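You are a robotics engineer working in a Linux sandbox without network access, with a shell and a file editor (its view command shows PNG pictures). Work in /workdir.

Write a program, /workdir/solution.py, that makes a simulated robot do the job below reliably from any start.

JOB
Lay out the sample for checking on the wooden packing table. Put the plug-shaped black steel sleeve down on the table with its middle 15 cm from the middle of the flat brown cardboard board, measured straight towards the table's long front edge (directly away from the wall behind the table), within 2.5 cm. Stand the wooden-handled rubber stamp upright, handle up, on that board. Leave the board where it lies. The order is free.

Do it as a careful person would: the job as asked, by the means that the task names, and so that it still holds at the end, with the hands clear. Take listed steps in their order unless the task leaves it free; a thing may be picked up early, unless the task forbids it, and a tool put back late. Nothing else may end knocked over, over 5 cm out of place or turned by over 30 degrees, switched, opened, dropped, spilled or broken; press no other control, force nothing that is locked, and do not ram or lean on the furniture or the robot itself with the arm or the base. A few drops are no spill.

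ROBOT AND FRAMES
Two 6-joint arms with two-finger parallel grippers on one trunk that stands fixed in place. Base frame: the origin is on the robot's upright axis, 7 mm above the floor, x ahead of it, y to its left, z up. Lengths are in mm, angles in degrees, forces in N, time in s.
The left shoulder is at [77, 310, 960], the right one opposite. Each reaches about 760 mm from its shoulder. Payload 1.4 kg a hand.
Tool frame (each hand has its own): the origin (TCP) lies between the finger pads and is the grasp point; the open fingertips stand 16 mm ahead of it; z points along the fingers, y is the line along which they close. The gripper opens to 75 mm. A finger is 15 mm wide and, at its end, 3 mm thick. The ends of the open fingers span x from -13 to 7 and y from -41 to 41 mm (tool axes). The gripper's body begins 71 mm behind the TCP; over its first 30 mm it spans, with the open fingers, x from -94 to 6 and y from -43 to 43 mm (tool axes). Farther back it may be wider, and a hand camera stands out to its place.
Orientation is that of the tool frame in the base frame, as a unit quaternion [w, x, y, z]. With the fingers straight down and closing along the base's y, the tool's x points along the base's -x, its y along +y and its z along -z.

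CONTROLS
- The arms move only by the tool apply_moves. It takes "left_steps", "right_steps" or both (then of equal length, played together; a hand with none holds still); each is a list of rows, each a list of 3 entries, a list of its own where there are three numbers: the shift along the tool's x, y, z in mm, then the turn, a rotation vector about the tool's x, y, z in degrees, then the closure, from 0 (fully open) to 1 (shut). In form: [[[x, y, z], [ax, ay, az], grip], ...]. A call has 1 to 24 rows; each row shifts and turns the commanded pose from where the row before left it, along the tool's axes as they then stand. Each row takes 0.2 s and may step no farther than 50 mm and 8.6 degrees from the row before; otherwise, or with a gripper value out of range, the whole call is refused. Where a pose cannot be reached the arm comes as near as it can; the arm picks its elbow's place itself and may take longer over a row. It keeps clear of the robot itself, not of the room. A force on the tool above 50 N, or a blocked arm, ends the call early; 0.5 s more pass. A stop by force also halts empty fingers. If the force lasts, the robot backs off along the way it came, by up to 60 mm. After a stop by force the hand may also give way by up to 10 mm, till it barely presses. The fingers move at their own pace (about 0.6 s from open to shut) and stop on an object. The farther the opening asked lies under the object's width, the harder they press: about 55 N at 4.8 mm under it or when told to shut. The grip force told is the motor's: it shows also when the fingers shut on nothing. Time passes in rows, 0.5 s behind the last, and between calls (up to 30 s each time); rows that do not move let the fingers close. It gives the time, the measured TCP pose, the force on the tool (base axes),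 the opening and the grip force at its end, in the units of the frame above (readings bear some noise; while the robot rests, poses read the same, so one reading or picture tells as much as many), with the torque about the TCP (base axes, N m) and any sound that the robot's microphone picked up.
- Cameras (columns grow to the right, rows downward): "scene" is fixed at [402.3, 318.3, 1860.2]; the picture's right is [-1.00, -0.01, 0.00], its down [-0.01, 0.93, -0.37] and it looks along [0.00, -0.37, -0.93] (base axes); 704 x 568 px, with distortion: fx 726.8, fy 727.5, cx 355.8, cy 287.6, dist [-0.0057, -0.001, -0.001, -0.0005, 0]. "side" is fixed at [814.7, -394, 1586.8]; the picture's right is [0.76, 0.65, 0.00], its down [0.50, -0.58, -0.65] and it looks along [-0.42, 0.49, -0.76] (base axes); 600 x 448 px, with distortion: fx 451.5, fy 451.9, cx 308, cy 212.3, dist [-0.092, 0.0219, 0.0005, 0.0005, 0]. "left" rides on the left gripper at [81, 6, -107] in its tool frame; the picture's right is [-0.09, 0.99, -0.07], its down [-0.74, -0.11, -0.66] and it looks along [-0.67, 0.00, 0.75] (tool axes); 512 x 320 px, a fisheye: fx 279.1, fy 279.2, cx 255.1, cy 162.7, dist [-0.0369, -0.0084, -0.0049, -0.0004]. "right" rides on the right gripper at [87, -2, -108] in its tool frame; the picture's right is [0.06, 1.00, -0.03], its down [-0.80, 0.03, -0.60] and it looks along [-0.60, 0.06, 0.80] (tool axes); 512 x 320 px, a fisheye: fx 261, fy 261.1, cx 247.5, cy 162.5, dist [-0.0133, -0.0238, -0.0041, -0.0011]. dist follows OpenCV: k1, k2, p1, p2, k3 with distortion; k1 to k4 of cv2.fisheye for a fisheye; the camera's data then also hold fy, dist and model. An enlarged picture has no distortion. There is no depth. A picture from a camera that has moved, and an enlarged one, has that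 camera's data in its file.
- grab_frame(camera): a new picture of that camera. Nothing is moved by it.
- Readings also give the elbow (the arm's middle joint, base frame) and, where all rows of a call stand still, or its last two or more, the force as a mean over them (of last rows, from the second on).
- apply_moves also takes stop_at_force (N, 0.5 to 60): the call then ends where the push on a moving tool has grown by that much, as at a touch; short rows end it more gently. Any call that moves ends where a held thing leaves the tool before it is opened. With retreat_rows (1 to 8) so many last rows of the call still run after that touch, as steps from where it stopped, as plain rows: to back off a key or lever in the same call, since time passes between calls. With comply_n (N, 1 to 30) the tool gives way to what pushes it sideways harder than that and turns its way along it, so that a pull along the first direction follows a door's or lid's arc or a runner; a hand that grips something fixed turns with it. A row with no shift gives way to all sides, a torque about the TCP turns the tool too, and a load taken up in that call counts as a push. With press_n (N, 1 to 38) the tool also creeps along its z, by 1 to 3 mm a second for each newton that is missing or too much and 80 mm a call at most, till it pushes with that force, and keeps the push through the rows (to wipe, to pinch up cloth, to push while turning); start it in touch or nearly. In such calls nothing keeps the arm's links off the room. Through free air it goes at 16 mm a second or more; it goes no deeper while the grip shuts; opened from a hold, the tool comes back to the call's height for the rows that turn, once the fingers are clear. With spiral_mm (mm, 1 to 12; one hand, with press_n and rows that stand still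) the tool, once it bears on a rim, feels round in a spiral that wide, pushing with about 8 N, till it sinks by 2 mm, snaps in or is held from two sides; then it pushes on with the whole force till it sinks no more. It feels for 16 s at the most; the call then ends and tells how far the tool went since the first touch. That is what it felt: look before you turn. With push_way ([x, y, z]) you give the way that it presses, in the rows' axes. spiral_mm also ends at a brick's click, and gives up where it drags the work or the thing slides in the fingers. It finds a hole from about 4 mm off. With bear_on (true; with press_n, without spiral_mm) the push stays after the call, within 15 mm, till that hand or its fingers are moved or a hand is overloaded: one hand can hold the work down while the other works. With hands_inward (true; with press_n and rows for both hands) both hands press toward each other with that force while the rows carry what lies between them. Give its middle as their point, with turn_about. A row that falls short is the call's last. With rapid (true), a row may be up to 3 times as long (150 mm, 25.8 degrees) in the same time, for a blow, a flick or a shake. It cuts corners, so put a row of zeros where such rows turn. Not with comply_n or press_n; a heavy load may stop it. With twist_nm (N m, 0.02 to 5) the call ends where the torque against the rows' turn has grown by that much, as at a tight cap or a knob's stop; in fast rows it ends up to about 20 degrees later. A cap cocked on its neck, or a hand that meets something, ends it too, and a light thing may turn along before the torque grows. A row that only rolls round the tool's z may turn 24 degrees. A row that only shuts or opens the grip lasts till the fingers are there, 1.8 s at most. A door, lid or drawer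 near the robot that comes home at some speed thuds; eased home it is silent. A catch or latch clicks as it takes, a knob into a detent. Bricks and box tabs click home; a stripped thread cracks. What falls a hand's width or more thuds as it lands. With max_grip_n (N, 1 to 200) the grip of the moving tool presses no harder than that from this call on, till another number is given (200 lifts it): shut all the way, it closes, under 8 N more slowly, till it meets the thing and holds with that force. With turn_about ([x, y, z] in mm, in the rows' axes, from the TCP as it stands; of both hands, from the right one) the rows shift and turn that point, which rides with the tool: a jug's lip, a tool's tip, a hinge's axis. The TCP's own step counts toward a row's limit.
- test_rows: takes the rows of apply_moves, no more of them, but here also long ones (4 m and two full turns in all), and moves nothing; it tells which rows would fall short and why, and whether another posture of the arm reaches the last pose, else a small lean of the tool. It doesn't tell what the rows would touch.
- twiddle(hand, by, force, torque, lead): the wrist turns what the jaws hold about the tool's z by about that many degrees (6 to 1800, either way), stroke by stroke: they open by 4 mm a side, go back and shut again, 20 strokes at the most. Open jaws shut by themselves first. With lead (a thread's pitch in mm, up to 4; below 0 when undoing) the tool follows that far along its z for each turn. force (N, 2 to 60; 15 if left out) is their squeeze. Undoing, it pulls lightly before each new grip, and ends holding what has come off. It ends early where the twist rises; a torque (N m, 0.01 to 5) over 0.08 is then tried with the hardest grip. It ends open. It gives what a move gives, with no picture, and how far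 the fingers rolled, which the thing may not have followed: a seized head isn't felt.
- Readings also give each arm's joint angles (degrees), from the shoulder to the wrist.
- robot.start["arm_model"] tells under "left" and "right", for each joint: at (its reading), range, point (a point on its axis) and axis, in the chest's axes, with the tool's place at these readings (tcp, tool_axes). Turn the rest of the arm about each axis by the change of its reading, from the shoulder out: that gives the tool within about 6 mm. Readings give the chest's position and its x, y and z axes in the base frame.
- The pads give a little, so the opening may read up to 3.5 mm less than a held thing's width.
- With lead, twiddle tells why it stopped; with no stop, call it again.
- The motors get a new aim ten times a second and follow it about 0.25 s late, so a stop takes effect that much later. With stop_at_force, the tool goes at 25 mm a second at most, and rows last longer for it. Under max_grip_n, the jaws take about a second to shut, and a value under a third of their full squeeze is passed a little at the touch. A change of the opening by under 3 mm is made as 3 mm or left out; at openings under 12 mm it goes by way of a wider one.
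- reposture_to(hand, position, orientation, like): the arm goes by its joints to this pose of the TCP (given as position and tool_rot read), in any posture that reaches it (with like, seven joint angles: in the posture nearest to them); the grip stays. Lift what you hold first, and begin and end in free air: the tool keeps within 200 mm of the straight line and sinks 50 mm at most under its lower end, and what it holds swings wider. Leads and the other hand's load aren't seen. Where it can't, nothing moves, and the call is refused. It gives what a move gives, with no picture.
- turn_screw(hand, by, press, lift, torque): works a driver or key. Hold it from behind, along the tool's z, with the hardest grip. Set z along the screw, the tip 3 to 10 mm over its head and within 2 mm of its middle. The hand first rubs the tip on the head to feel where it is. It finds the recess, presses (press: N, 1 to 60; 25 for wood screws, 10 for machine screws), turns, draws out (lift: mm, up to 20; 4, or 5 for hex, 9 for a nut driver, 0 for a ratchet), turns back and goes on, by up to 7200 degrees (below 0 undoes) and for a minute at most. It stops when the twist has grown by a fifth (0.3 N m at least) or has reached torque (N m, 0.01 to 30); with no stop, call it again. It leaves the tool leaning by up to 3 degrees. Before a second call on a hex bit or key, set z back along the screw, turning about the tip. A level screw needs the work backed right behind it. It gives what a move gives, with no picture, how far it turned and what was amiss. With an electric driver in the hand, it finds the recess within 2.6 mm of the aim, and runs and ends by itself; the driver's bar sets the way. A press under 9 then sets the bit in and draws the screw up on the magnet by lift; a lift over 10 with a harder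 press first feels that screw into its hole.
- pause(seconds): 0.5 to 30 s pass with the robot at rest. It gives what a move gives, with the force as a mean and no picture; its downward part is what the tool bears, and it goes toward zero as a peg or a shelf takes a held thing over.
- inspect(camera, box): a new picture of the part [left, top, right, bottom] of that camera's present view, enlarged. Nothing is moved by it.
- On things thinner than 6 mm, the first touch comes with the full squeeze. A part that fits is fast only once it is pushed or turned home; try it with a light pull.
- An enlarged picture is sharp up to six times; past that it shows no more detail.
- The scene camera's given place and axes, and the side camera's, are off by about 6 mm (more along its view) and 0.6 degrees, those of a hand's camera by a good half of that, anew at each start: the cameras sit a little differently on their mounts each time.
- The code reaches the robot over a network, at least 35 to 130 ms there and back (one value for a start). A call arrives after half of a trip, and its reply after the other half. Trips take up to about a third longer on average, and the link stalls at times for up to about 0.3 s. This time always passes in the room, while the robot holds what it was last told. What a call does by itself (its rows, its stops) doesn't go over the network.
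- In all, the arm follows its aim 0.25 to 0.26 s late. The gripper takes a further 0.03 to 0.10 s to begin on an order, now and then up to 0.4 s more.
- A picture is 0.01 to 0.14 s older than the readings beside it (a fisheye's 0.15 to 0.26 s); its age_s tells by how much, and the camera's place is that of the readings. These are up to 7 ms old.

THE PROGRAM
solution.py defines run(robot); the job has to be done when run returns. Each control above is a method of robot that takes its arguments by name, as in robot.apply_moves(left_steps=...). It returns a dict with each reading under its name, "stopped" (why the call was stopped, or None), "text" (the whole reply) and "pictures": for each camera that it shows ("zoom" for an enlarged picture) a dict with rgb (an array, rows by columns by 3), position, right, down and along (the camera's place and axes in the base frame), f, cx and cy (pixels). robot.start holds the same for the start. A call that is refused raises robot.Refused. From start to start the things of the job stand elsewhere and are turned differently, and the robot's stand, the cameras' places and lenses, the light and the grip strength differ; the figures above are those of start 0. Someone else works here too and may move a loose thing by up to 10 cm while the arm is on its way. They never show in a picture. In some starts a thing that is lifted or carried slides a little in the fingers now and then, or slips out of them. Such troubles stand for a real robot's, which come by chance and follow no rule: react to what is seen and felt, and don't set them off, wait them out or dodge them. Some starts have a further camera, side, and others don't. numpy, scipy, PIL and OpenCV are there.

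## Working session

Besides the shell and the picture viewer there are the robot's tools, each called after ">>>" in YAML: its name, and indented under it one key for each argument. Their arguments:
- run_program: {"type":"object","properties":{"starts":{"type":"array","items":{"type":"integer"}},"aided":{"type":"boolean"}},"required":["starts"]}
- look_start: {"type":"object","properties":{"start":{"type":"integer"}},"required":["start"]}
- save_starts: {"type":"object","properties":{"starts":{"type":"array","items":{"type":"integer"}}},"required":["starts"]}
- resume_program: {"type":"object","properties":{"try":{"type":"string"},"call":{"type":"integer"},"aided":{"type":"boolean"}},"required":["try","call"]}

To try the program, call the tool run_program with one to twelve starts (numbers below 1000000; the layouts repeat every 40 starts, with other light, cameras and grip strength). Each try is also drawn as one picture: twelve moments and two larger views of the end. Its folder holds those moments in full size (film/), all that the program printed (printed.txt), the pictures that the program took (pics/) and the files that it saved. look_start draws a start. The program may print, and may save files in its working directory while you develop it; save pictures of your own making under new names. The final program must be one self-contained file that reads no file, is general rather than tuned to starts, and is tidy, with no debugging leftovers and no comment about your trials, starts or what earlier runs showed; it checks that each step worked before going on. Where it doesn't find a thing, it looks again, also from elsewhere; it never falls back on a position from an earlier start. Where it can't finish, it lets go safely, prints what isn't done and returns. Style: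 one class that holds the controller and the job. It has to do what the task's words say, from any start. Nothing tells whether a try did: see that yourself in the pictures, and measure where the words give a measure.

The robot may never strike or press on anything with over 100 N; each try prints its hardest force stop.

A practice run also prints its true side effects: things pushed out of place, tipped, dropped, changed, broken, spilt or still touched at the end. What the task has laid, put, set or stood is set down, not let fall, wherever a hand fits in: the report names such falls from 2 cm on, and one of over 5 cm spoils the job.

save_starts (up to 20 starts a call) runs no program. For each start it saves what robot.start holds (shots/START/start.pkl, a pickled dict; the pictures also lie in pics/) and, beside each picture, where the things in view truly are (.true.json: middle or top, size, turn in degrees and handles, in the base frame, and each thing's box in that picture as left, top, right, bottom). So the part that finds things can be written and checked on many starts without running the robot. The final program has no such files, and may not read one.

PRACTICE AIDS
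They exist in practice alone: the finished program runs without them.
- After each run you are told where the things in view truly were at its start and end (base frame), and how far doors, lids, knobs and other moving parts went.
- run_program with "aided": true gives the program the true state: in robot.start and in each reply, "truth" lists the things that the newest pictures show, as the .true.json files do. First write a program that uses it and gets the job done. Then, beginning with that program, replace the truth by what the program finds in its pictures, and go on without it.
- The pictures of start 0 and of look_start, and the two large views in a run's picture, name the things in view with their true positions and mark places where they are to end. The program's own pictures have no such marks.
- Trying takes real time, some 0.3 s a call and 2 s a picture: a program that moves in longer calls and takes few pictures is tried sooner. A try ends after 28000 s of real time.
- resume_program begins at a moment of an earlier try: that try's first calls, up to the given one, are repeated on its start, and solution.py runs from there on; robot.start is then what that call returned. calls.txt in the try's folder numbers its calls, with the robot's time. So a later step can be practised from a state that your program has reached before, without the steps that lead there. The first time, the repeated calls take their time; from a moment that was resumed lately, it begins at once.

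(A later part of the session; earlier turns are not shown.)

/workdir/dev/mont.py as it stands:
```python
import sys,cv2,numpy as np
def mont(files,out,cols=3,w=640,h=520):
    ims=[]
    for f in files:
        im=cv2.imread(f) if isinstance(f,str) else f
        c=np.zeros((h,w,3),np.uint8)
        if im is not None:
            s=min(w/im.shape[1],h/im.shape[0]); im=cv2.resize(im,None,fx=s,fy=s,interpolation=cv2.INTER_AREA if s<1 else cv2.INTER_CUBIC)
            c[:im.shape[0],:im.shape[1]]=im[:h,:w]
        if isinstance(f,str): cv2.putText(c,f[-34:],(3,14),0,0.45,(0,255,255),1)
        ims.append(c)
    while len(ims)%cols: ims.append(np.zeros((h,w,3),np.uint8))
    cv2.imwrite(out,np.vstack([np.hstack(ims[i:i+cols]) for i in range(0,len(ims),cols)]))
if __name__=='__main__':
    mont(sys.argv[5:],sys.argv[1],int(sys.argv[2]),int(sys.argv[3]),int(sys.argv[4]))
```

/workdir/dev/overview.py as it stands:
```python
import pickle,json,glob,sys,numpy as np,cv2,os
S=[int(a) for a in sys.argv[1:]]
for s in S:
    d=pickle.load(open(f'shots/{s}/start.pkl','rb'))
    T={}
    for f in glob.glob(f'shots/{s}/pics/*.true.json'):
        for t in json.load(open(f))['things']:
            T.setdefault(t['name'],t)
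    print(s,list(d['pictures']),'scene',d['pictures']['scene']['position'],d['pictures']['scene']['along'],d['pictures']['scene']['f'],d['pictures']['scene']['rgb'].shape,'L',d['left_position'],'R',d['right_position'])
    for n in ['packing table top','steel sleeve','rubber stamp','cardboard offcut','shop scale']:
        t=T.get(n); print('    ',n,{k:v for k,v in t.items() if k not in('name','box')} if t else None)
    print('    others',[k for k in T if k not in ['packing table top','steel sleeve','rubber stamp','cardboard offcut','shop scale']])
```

View /workdir/dev/m1.png

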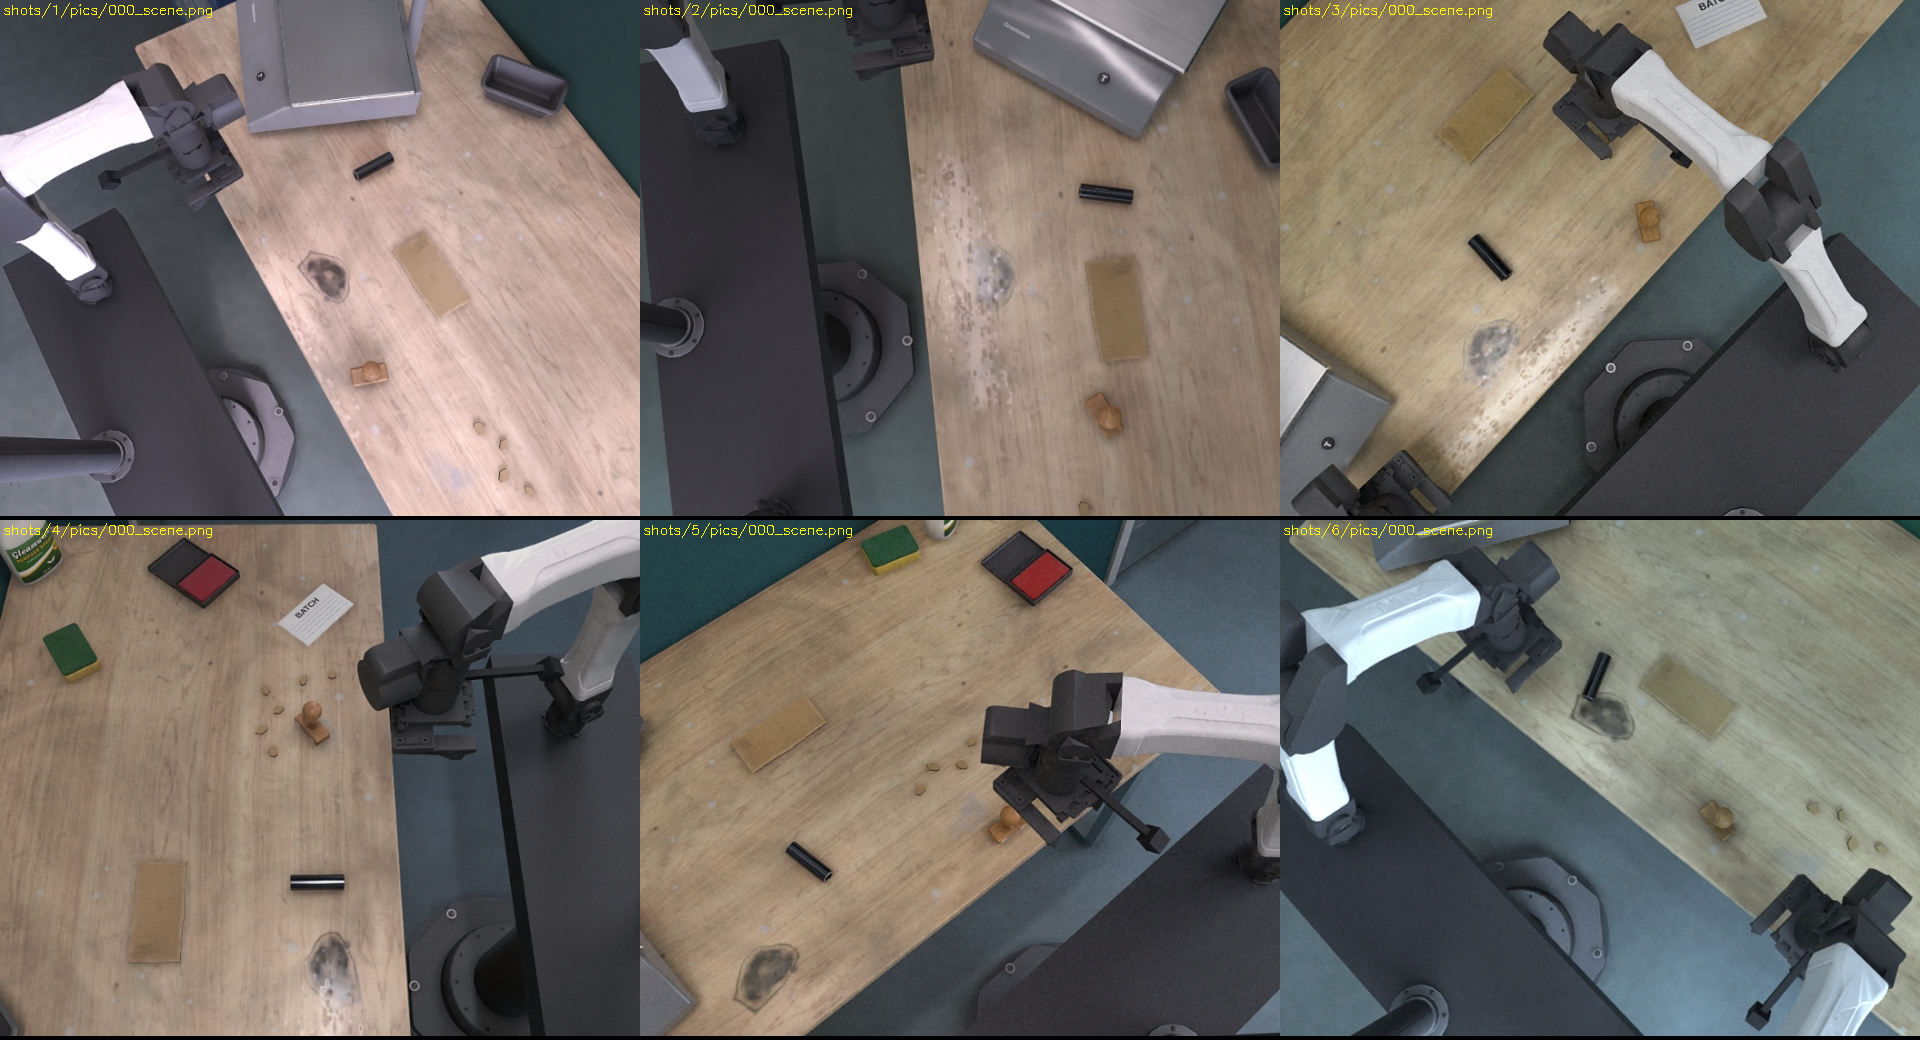

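View /workdir/dev/m2.png

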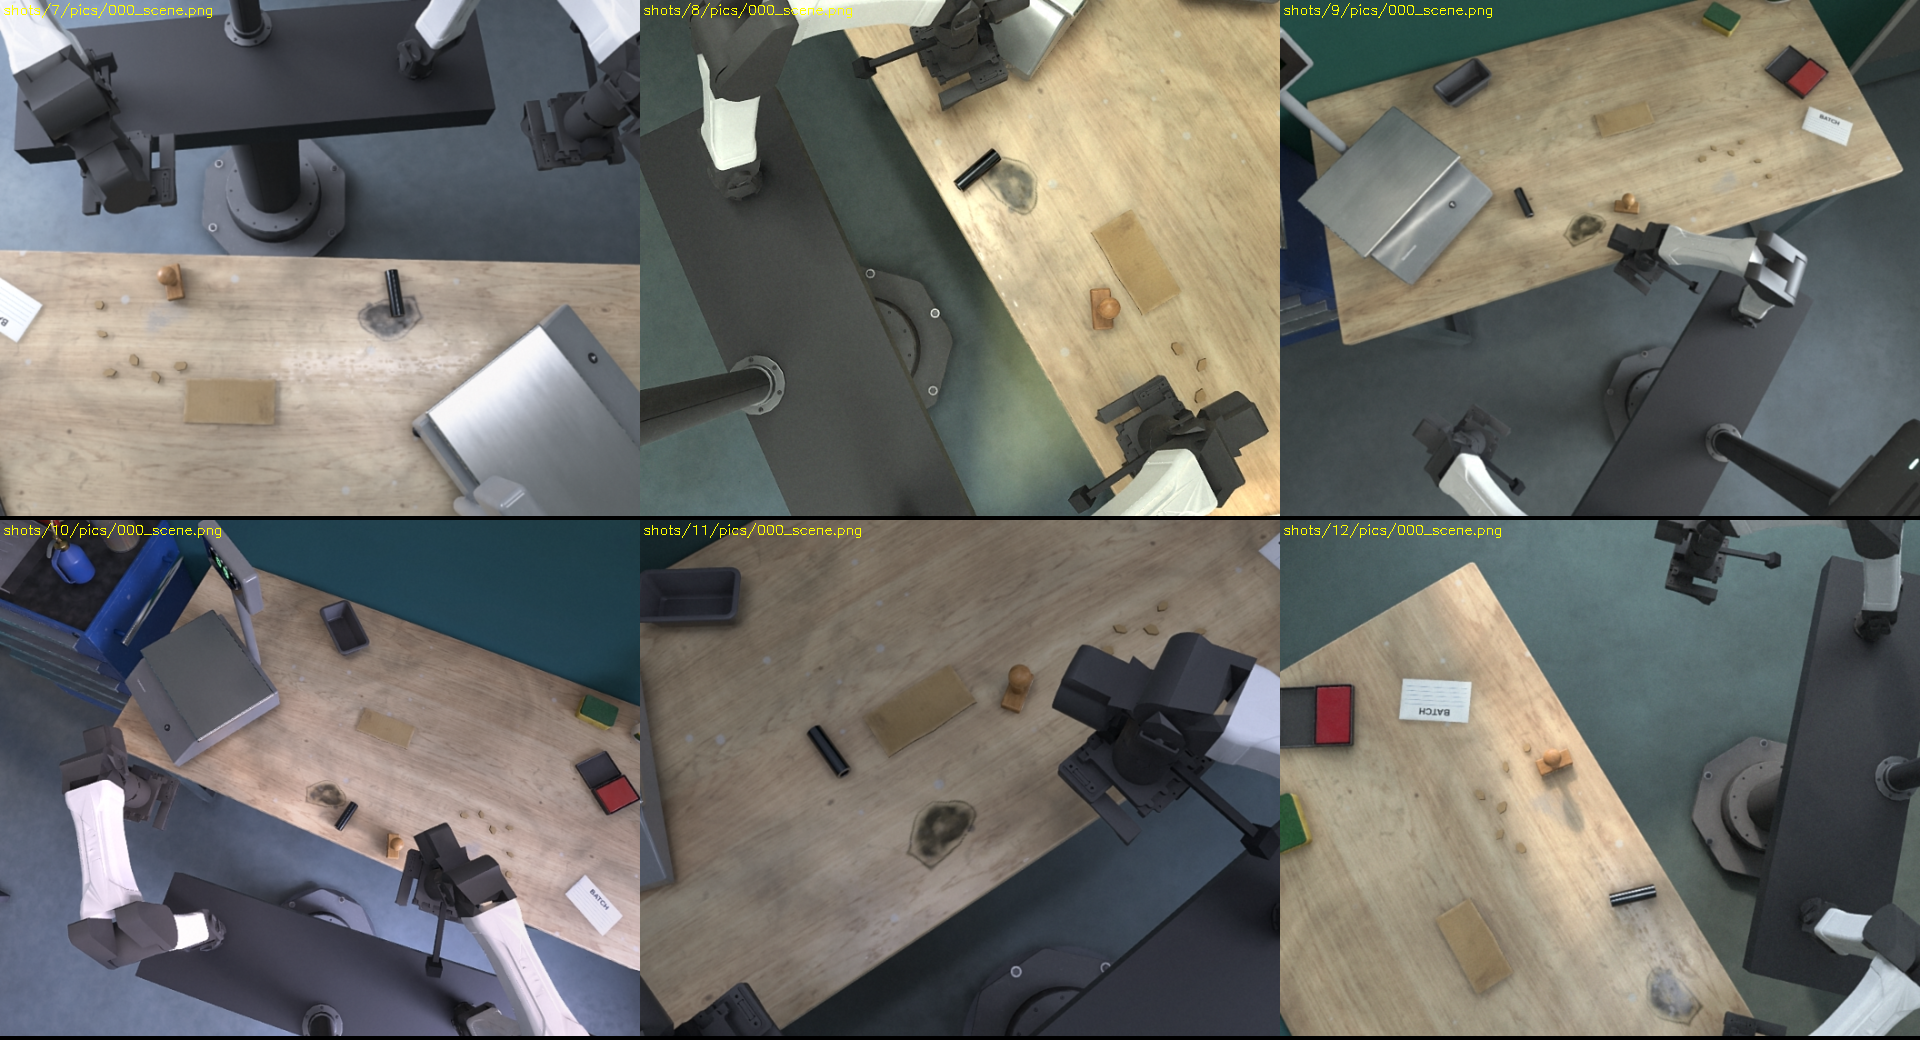

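View /workdir/dev/m3.png

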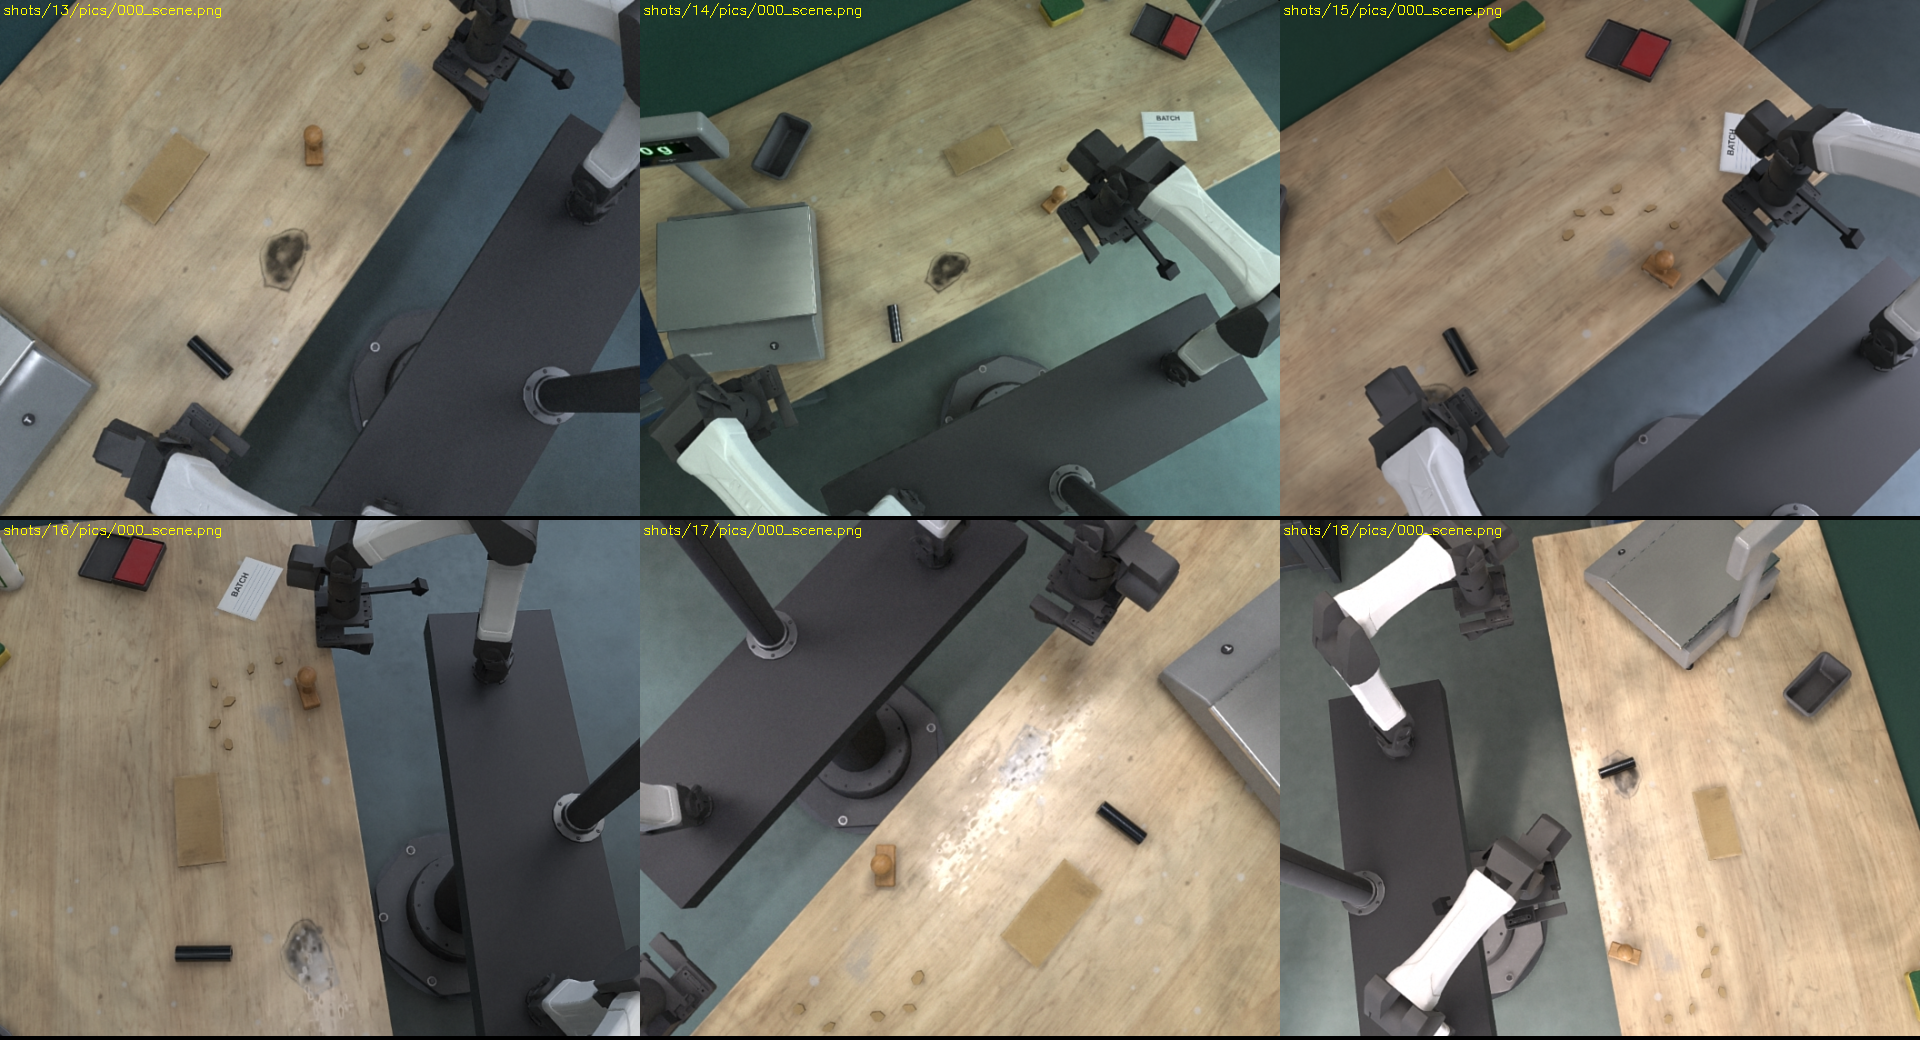

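>>> save_starts:
  starts: [20,21,22,23,24,25,26,27,40,41,42,43,44,45,46,47,48,49,50,52]

```text
shots/20: start.pkl, pics/000_scene.true.json, pics/000_right.true.json, pics/000_left.true.json, pics/000_side.true.json
shots/21: start.pkl, pics/000_scene.true.json, pics/000_right.true.json, pics/000_left.true.json, pics/000_side.true.json
start 22: the simulator could not run this start; take another
shots/23: start.pkl, pics/000_scene.true.json, pics/000_right.true.json, pics/000_left.true.json, pics/000_side.true.json
shots/24: start.pkl, pics/000_scene.true.json, pics/000_right.true.json, pics/000_left.true.json, pics/000_side.true.json
shots/25: start.pkl, pics/000_scene.true.json, pics/000_right.true.json, pics/000_left.true.json, pics/000_side.true.json
shots/26: start.pkl, pics/000_scene.true.json, pics/000_right.true.json, pics/000_left.true.json, pics/000_side.true.json
shots/27: start.pkl, pics/000_scene.true.json, pics/000_right.true.json, pics/000_left.true.json, pics/000_side.true.json
shots/40: start.pkl, pics/000_scene.true.json, pics/000_right.true.json, pics/000_left.true.json, pics/000_side.true.json
shots/41: start.pkl, pics/000_scene.true.json, pics/000_right.true.json, pics/000_left.true.json, pics/000_side.true.json
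shots/42: start.pkl, pics/000_scene.true.json, pics/000_right.true.json, pics/000_left.true.json, pics/000_side.true.json
shots/43: start.pkl, pics/000_scene.true.json, pics/000_right.true.json, pics/000_left.true.json, pics/000_side.true.json
shots/44: start.pkl, pics/000_scene.true.json, pics/000_right.true.json, pics/000_left.true.json, pics/000_side.true.json
shots/45: start.pkl, pics/000_scene.true.json, pics/000_right.true.json, pics/000_left.true.json, pics/000_side.true.json
shots/46: start.pkl, pics/000_scene.true.json, pics/000_right.true.json, pics/000_left.true.json, pics/000_side.true.json
shots/47: start.pkl, pics/000_scene.true.json, pics/000_right.true.json, pics/000_left.true.json, pics/000_side.true.json
shots/48: start.pkl, pics/000_scene.true.json, pics/000_right.true.json, pics/000_left.true.json, pics/000_side.true.json
shots/49: start.pkl, pics/000_scene.true.json, pics/000_right.true.json, pics/000_left.true.json, pics/000_side.true.json
shots/50: start.pkl, pics/000_scene.true.json, pics/000_right.true.json, pics/000_left.true.json, pics/000_side.true.json
shots/52: start.pkl, pics/000_scene.true.json, pics/000_right.true.json, pics/000_left.true.json, pics/000_side.true.json
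```

```bash
cd /workdir && python3 dev/overview.py 20 21 23 24 25 26 27 40 41 49 | grep -v others | cut -c1-200; python3 dev/mont.py dev/m1.png 4 480 360 shots/{1,2,3,4,5,6,7,8,9,10,11,12}/pics/000_side.png
```

```text
20 ['scene', 'right', 'left', 'side'] scene [ 417.7  -24.7 1773.5] [ 0.0253  0.0977 -0.9949] 686.6 (568, 704, 3) L [282.6, 173.2, 1021.4] R [264.8, -64.3, 1021.5]
     packing table top {'top': [700.0, -53.0, 842.0], 'size': [1415.0, 650.0], 'yaw': -89.0}
     steel sleeve {'centre': [415.0, 41.0, 854.0], 'size': [76.0, 23.0, 23.0], 'yaw': -173.0, 'tilt': 0, 'foot_top_z': [842.0, 865.0]}
     rubber stamp {'centre': [441.0, -90.0, 879.0], 'size': [59.0, 30.0, 74.0], 'yaw': 14.0, 'tilt': 0, 'foot_top_z': [842.0, 917.0], 'handles': [[441.0, -90.0, 900.0]]}
     cardboard offcut {'centre': [709.0, 100.0, 845.0], 'size': [143.0, 71.0, 5.0], 'yaw': 91.0, 'tilt': 0, 'foot_top_z': [842.0, 847.0]}
     shop scale None
21 ['scene', 'right', 'left', 'side'] scene [ 438.7  -75.4 1727.8] [-0.1101  0.0734 -0.9912] 644.7 (568, 704, 3) L [292.7, 157.5, 1012.3] R [301.5, -137.5, 1011.2]
     packing table top {'top': [751.0, 95.0, 833.0], 'size': [1421.0, 654.0], 'yaw': -90.0}
     steel sleeve {'centre': [459.0, 140.0, 844.0], 'size': [77.0, 23.0, 23.0], 'yaw': -180.0, 'tilt': 0, 'foot_top_z': [833.0, 856.0]}
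     rubber stamp {'centre': [419.0, -165.0, 870.0], 'size': [59.0, 30.0, 75.0], 'yaw': -91.0, 'tilt': 0, 'foot_top_z': [833.0, 908.0], 'handles': [[419.0, -165.0, 891.0]]}
     cardboard offcut {'centre': [608.0, 10.0, 835.0], 'size': [144.0, 72.0, 5.0], 'yaw': 90.0, 'tilt': 0, 'foot_top_z': [833.0, 838.0]}
     shop scale None
23 ['scene', 'right', 'left', 'side'] scene [ 169.9 -556.6 2193.9] [ 0.0604  0.0816 -0.9948] 439.7 (568, 704, 3) L [397.9, 302.7, 885.7] R [188.3, -622.2, 986.6]
     packing table top {'top': [214.0, -858.0, 929.0], 'size': [1549.0, 712.0], 'yaw': 179.0}
     steel sleeve {'centre': [325.0, -641.0, 942.0], 'size': [84.0, 25.0, 25.0], 'yaw': 94.0, 'tilt': 0, 'foot_top_z': [929.0, 954.0]}
     rubber stamp {'centre': [145.0, -584.0, 970.0], 'size': [65.0, 33.0, 81.0], 'yaw': 157.0, 'tilt': 0, 'foot_top_z': [929.0, 1011.0], 'handles': [[145.0, -584.0, 993.0]]}
     cardboard offcut {'centre': [131.0, -969.0, 932.0], 'size': [157.0, 78.0, 5.0], 'yaw': -1.0, 'tilt': 0, 'foot_top_z': [929.0, 935.0]}
     shop scale None
24 ['scene', 'right', 'left', 'side'] scene [ 212.8 -249.7 1922.2] [ 0.196   0.245  -0.9495] 714.7 (568, 704, 3) L [306.3, 300.0, 1033.6] R [236.8, -463.0, 1034.6]
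     packing table top {'top': [678.0, 9.0, 934.0], 'size': [1553.0, 718.0], 'yaw': -90.0}
     steel sleeve {'centre': [589.0, 60.0, 946.0], 'size': [84.0, 25.0, 25.0], 'yaw': -177.0, 'tilt': 0, 'foot_top_z': [934.0, 958.0]}
     rubber stamp {'centre': [359.0, -161.0, 974.0], 'size': [65.0, 33.0, 82.0], 'yaw': -138.0, 'tilt': 0, 'foot_top_z': [934.0, 1015.0], 'handles': [[359.0, -161.0, 997.0]]}
     cardboard offcut {'centre': [685.0, -43.0, 936.0], 'size': [157.0, 79.0, 5.0], 'yaw': 90.0, 'tilt': 0, 'foot_top_z': [934.0, 939.0]}
     shop scale None
25 ['scene', 'right', 'left', 'side'] scene [ 761.1  -58.2 1806.7] [-0.3012  0.0336 -0.953 ] 594.9 (568, 704, 3) L [288.0, 422.7, 1013.4] R [278.4, -183.9, 1014.8]
     packing table top {'top': [701.0, -17.0, 836.0], 'size': [1408.0, 649.0], 'yaw': -86.0}
     steel sleeve {'centre': [507.0, 104.0, 848.0], 'size': [76.0, 23.0, 23.0], 'yaw': 171.0, 'tilt': 0, 'foot_top_z': [836.0, 859.0]}
     rubber stamp {'centre': [485.0, -311.0, 873.0], 'size': [59.0, 30.0, 74.0], 'yaw': 178.0, 'tilt': 0, 'foot_top_z': [836.0, 910.0], 'handles': [[485.0, -311.0, 894.0]]}
     cardboard offcut {'centre': [731.0, -108.0, 839.0], 'size': [142.0, 71.0, 5.0], 'yaw': 94.0, 'tilt': 0, 'foot_top_z': [836.0, 841.0]}
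     shop scale {'centre': [668.0, 431.0, 1035.0], 'size': [304.0, 342.0, 398.0], 'yaw': -104.0, 'tilt': 0, 'foot_top_z': [836.0, 1235.0]}
26 ['scene', 'right', 'left', 'side'] scene [ 448.5 -231.6 1943.1] [-0.0422  0.3848 -0.9221] 734.0 (568, 704, 3) L [305.4, 300.3, 1033.0] R [237.8, -461.0, 1033.8]
     packing table top {'top': [661.0, 226.0, 913.0], 'size': [1501.0, 703.0], 'yaw': -90.0}
     steel sleeve {'centre': [468.0, 279.0, 925.0], 'size': [81.0, 25.0, 24.0], 'yaw': 166.0, 'tilt': 0, 'foot_top_z': [913.0, 937.0]}
     rubber stamp {'centre': [408.0, -27.0, 953.0], 'size': [63.0, 32.0, 79.0], 'yaw': 110.0, 'tilt': 0, 'foot_top_z': [913.0, 992.0], 'handles': [[408.0, -27.0, 975.0]]}
     cardboard offcut {'centre': [680.0, 157.0, 915.0], 'size': [153.0, 76.0, 5.0], 'yaw': 90.0, 'tilt': 0, 'foot_top_z': [913.0, 918.0]}
     shop scale None
27 ['scene', 'right', 'left', 'side'] scene [ 494.3 -407.9 2076.8] [-0.1705  0.0951 -0.9808] 488.9 (568, 704, 3) L [398.2, 299.1, 884.8] R [157.3, -534.3, 980.6]
     packing table top {'top': [465.0, -684.0, 896.0], 'size': [1514.0, 698.0], 'yaw': -140.0}
     steel sleeve {'centre': [524.0, -438.0, 909.0], 'size': [82.0, 25.0, 24.0], 'yaw': 128.0, 'tilt': 0, 'foot_top_z': [896.0, 921.0]}
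     rubber stamp {'centre': [289.0, -538.0, 936.0], 'size': [63.0, 32.0, 80.0], 'yaw': 162.0, 'tilt': 0, 'foot_top_z': [896.0, 976.0], 'handles': [[289.0, -538.0, 959.0]]}
     cardboard offcut {'centre': [579.0, -659.0, 899.0], 'size': [153.0, 77.0, 5.0], 'yaw': 40.0, 'tilt': 0, 'foot_top_z': [896.0, 902.0]}
     shop scale None
40 ['scene', 'right', 'left', 'side'] scene [ 491.4  -26.6 1863.8] [-0.0668  0.1407 -0.9878] 540.1 (568, 704, 3) L [272.4, 447.5, 1022.9] R [282.0, -175.0, 1024.5]
     packing table top {'top': [693.0, 64.0, 845.0], 'size': [1451.0, 665.0], 'yaw': -83.0}
     steel sleeve {'centre': [382.0, 149.0, 856.0], 'size': [77.0, 23.0, 23.0], 'yaw': -168.0, 'tilt': 0, 'foot_top_z': [845.0, 868.0]}
     rubber stamp {'centre': [427.0, -167.0, 882.0], 'size': [60.0, 31.0, 76.0], 'yaw': 67.0, 'tilt': 0, 'foot_top_z': [845.0, 920.0], 'handles': [[427.0, -167.0, 903.0]]}
     cardboard offcut {'centre': [695.0, -50.0, 847.0], 'size': [145.0, 73.0, 5.0], 'yaw': 97.0, 'tilt': 0, 'foot_top_z': [845.0, 849.0]}
     shop scale {'centre': [684.0, 428.0, 1048.0], 'size': [310.0, 349.0, 407.0], 'yaw': -44.0, 'tilt': 0, 'foot_top_z': [845.0, 1251.0]}
41 ['scene', 'right', 'left', 'side'] scene [ 288.   -24.9 1921.8] [ 0.1459 -0.0496 -0.9881] 563.0 (568, 704, 3) L [302.6, 300.0, 1032.2] R [236.7, -462.9, 1034.4]
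     packing table top {'top': [694.0, -61.0, 911.0], 'size': [1530.0, 699.0], 'yaw': -92.0}
     steel sleeve {'centre': [639.0, 211.0, 923.0], 'size': [82.0, 25.0, 24.0], 'yaw': 179.0, 'tilt': 0, 'foot_top_z': [911.0, 935.0]}
     rubber stamp {'centre': [416.0, -123.0, 951.0], 'size': [64.0, 32.0, 80.0], 'yaw': 159.0, 'tilt': 0, 'foot_top_z': [911.0, 991.0], 'handles': [[416.0, -123.0, 973.0]]}
     cardboard offcut {'centre': [612.0, -29.0, 913.0], 'size': [154.0, 77.0, 5.0], 'yaw': 88.0, 'tilt': 0, 'foot_top_z': [911.0, 916.0]}
     shop scale {'centre': [698.0, 465.0, 1126.0], 'size': [329.0, 370.0, 431.0], 'yaw': -114.0, 'tilt': 0, 'foot_top_z': [911.0, 1342.0]}
49 ['scene', 'right', 'left', 'side'] scene [ 605.5 -314.2 2002.2] [-0.0972  0.0743 -0.9925] 629.8 (568, 704, 3) L [396.9, 297.6, 885.7] R [299.5, -246.3, 884.1]
     packing table top {'top': [639.0, -503.0, 910.0], 'size': [1519.0, 694.0], 'yaw': -129.0}
     steel sleeve {'centre': [689.0, -219.0, 922.0], 'size': [82.0, 25.0, 24.0], 'yaw': 149.0, 'tilt': 0, 'foot_top_z': [910.0, 934.0]}
     rubber stamp {'centre': [461.0, -356.0, 950.0], 'size': [64.0, 32.0, 80.0], 'yaw': 27.0, 'tilt': 0, 'foot_top_z': [910.0, 990.0], 'handles': [[461.0, -356.0, 972.0]]}
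     cardboard offcut {'centre': [606.0, -575.0, 912.0], 'size': [154.0, 77.0, 5.0], 'yaw': 51.0, 'tilt': 0, 'foot_top_z': [910.0, 915.0]}
     shop scale None
```

View /workdir/dev/m1.png

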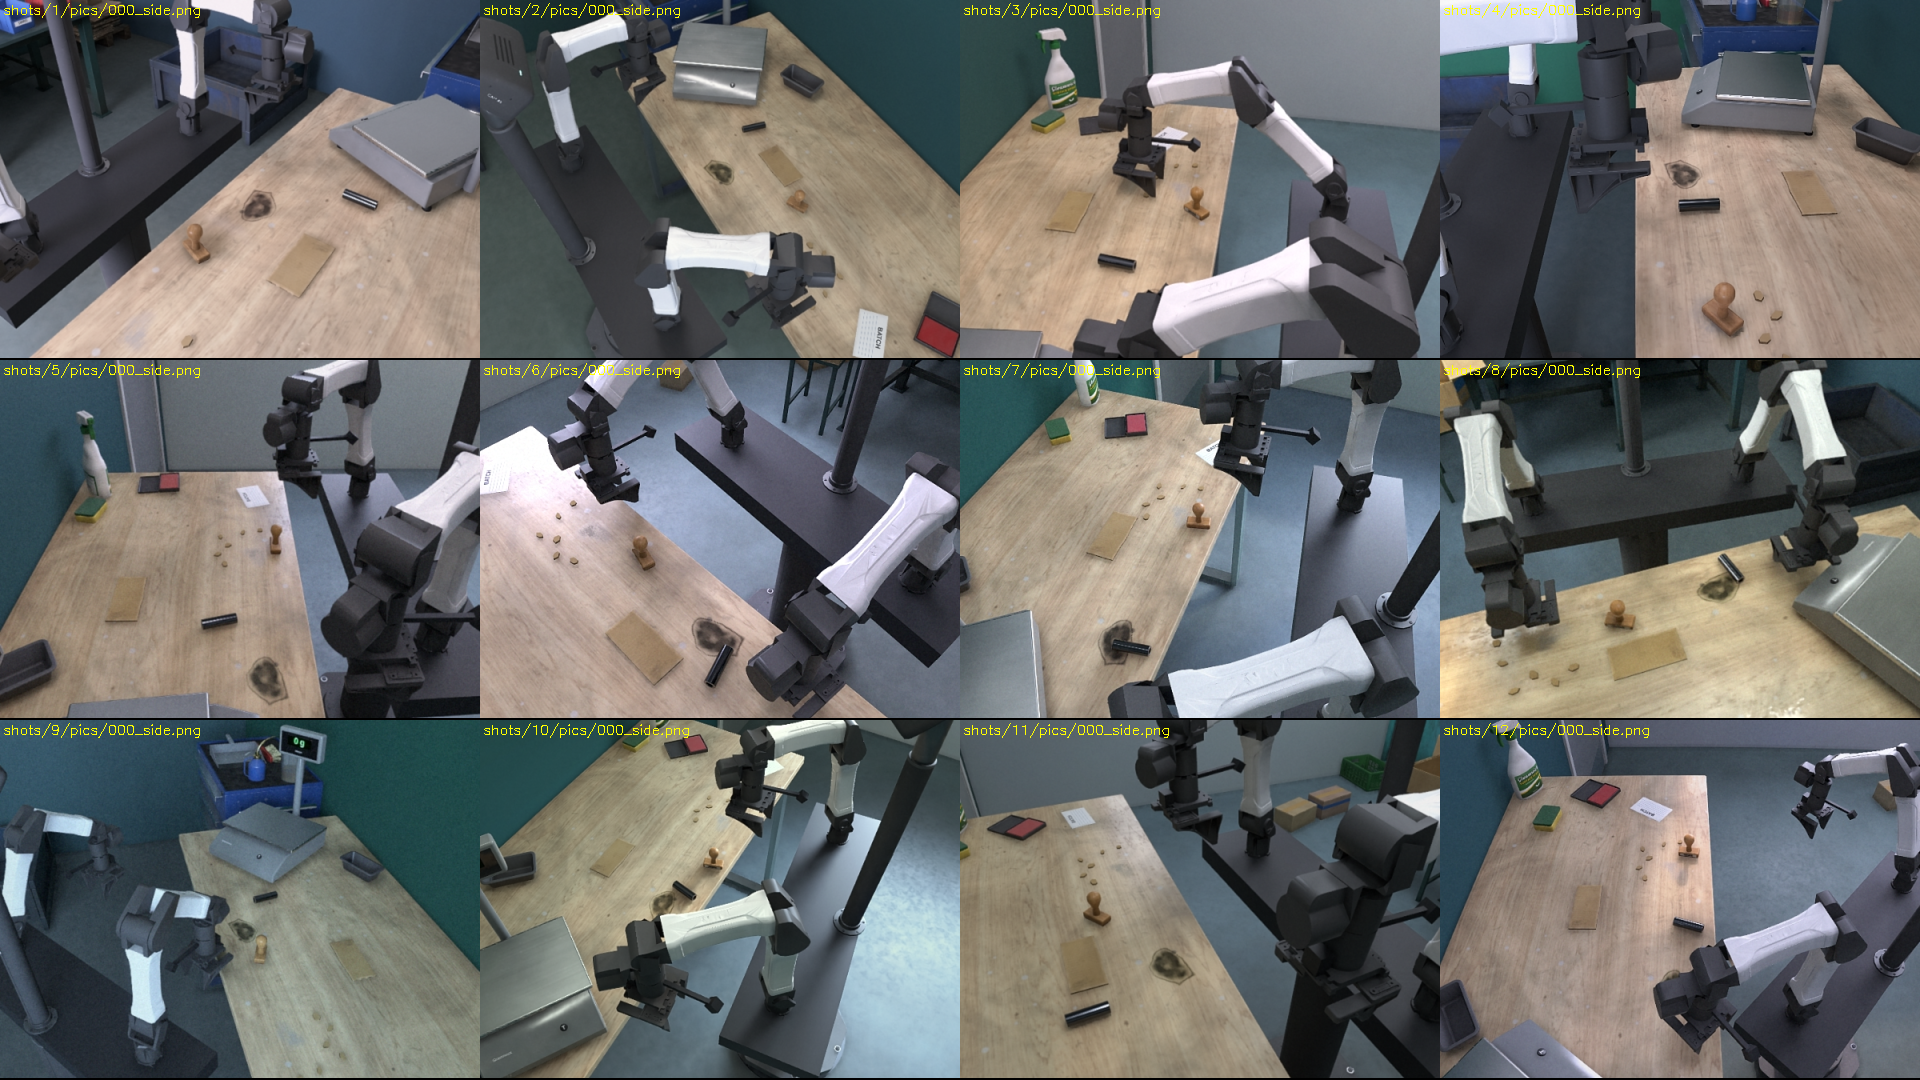

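```bash
cd /workdir && python3 dev/mont.py dev/m1.png 4 480 360 shots/{23,27}/pics/000_{scene,side,left,right}.png shots/{3,6}/pics/000_{left,right}.png
```

```text
(no output)
```

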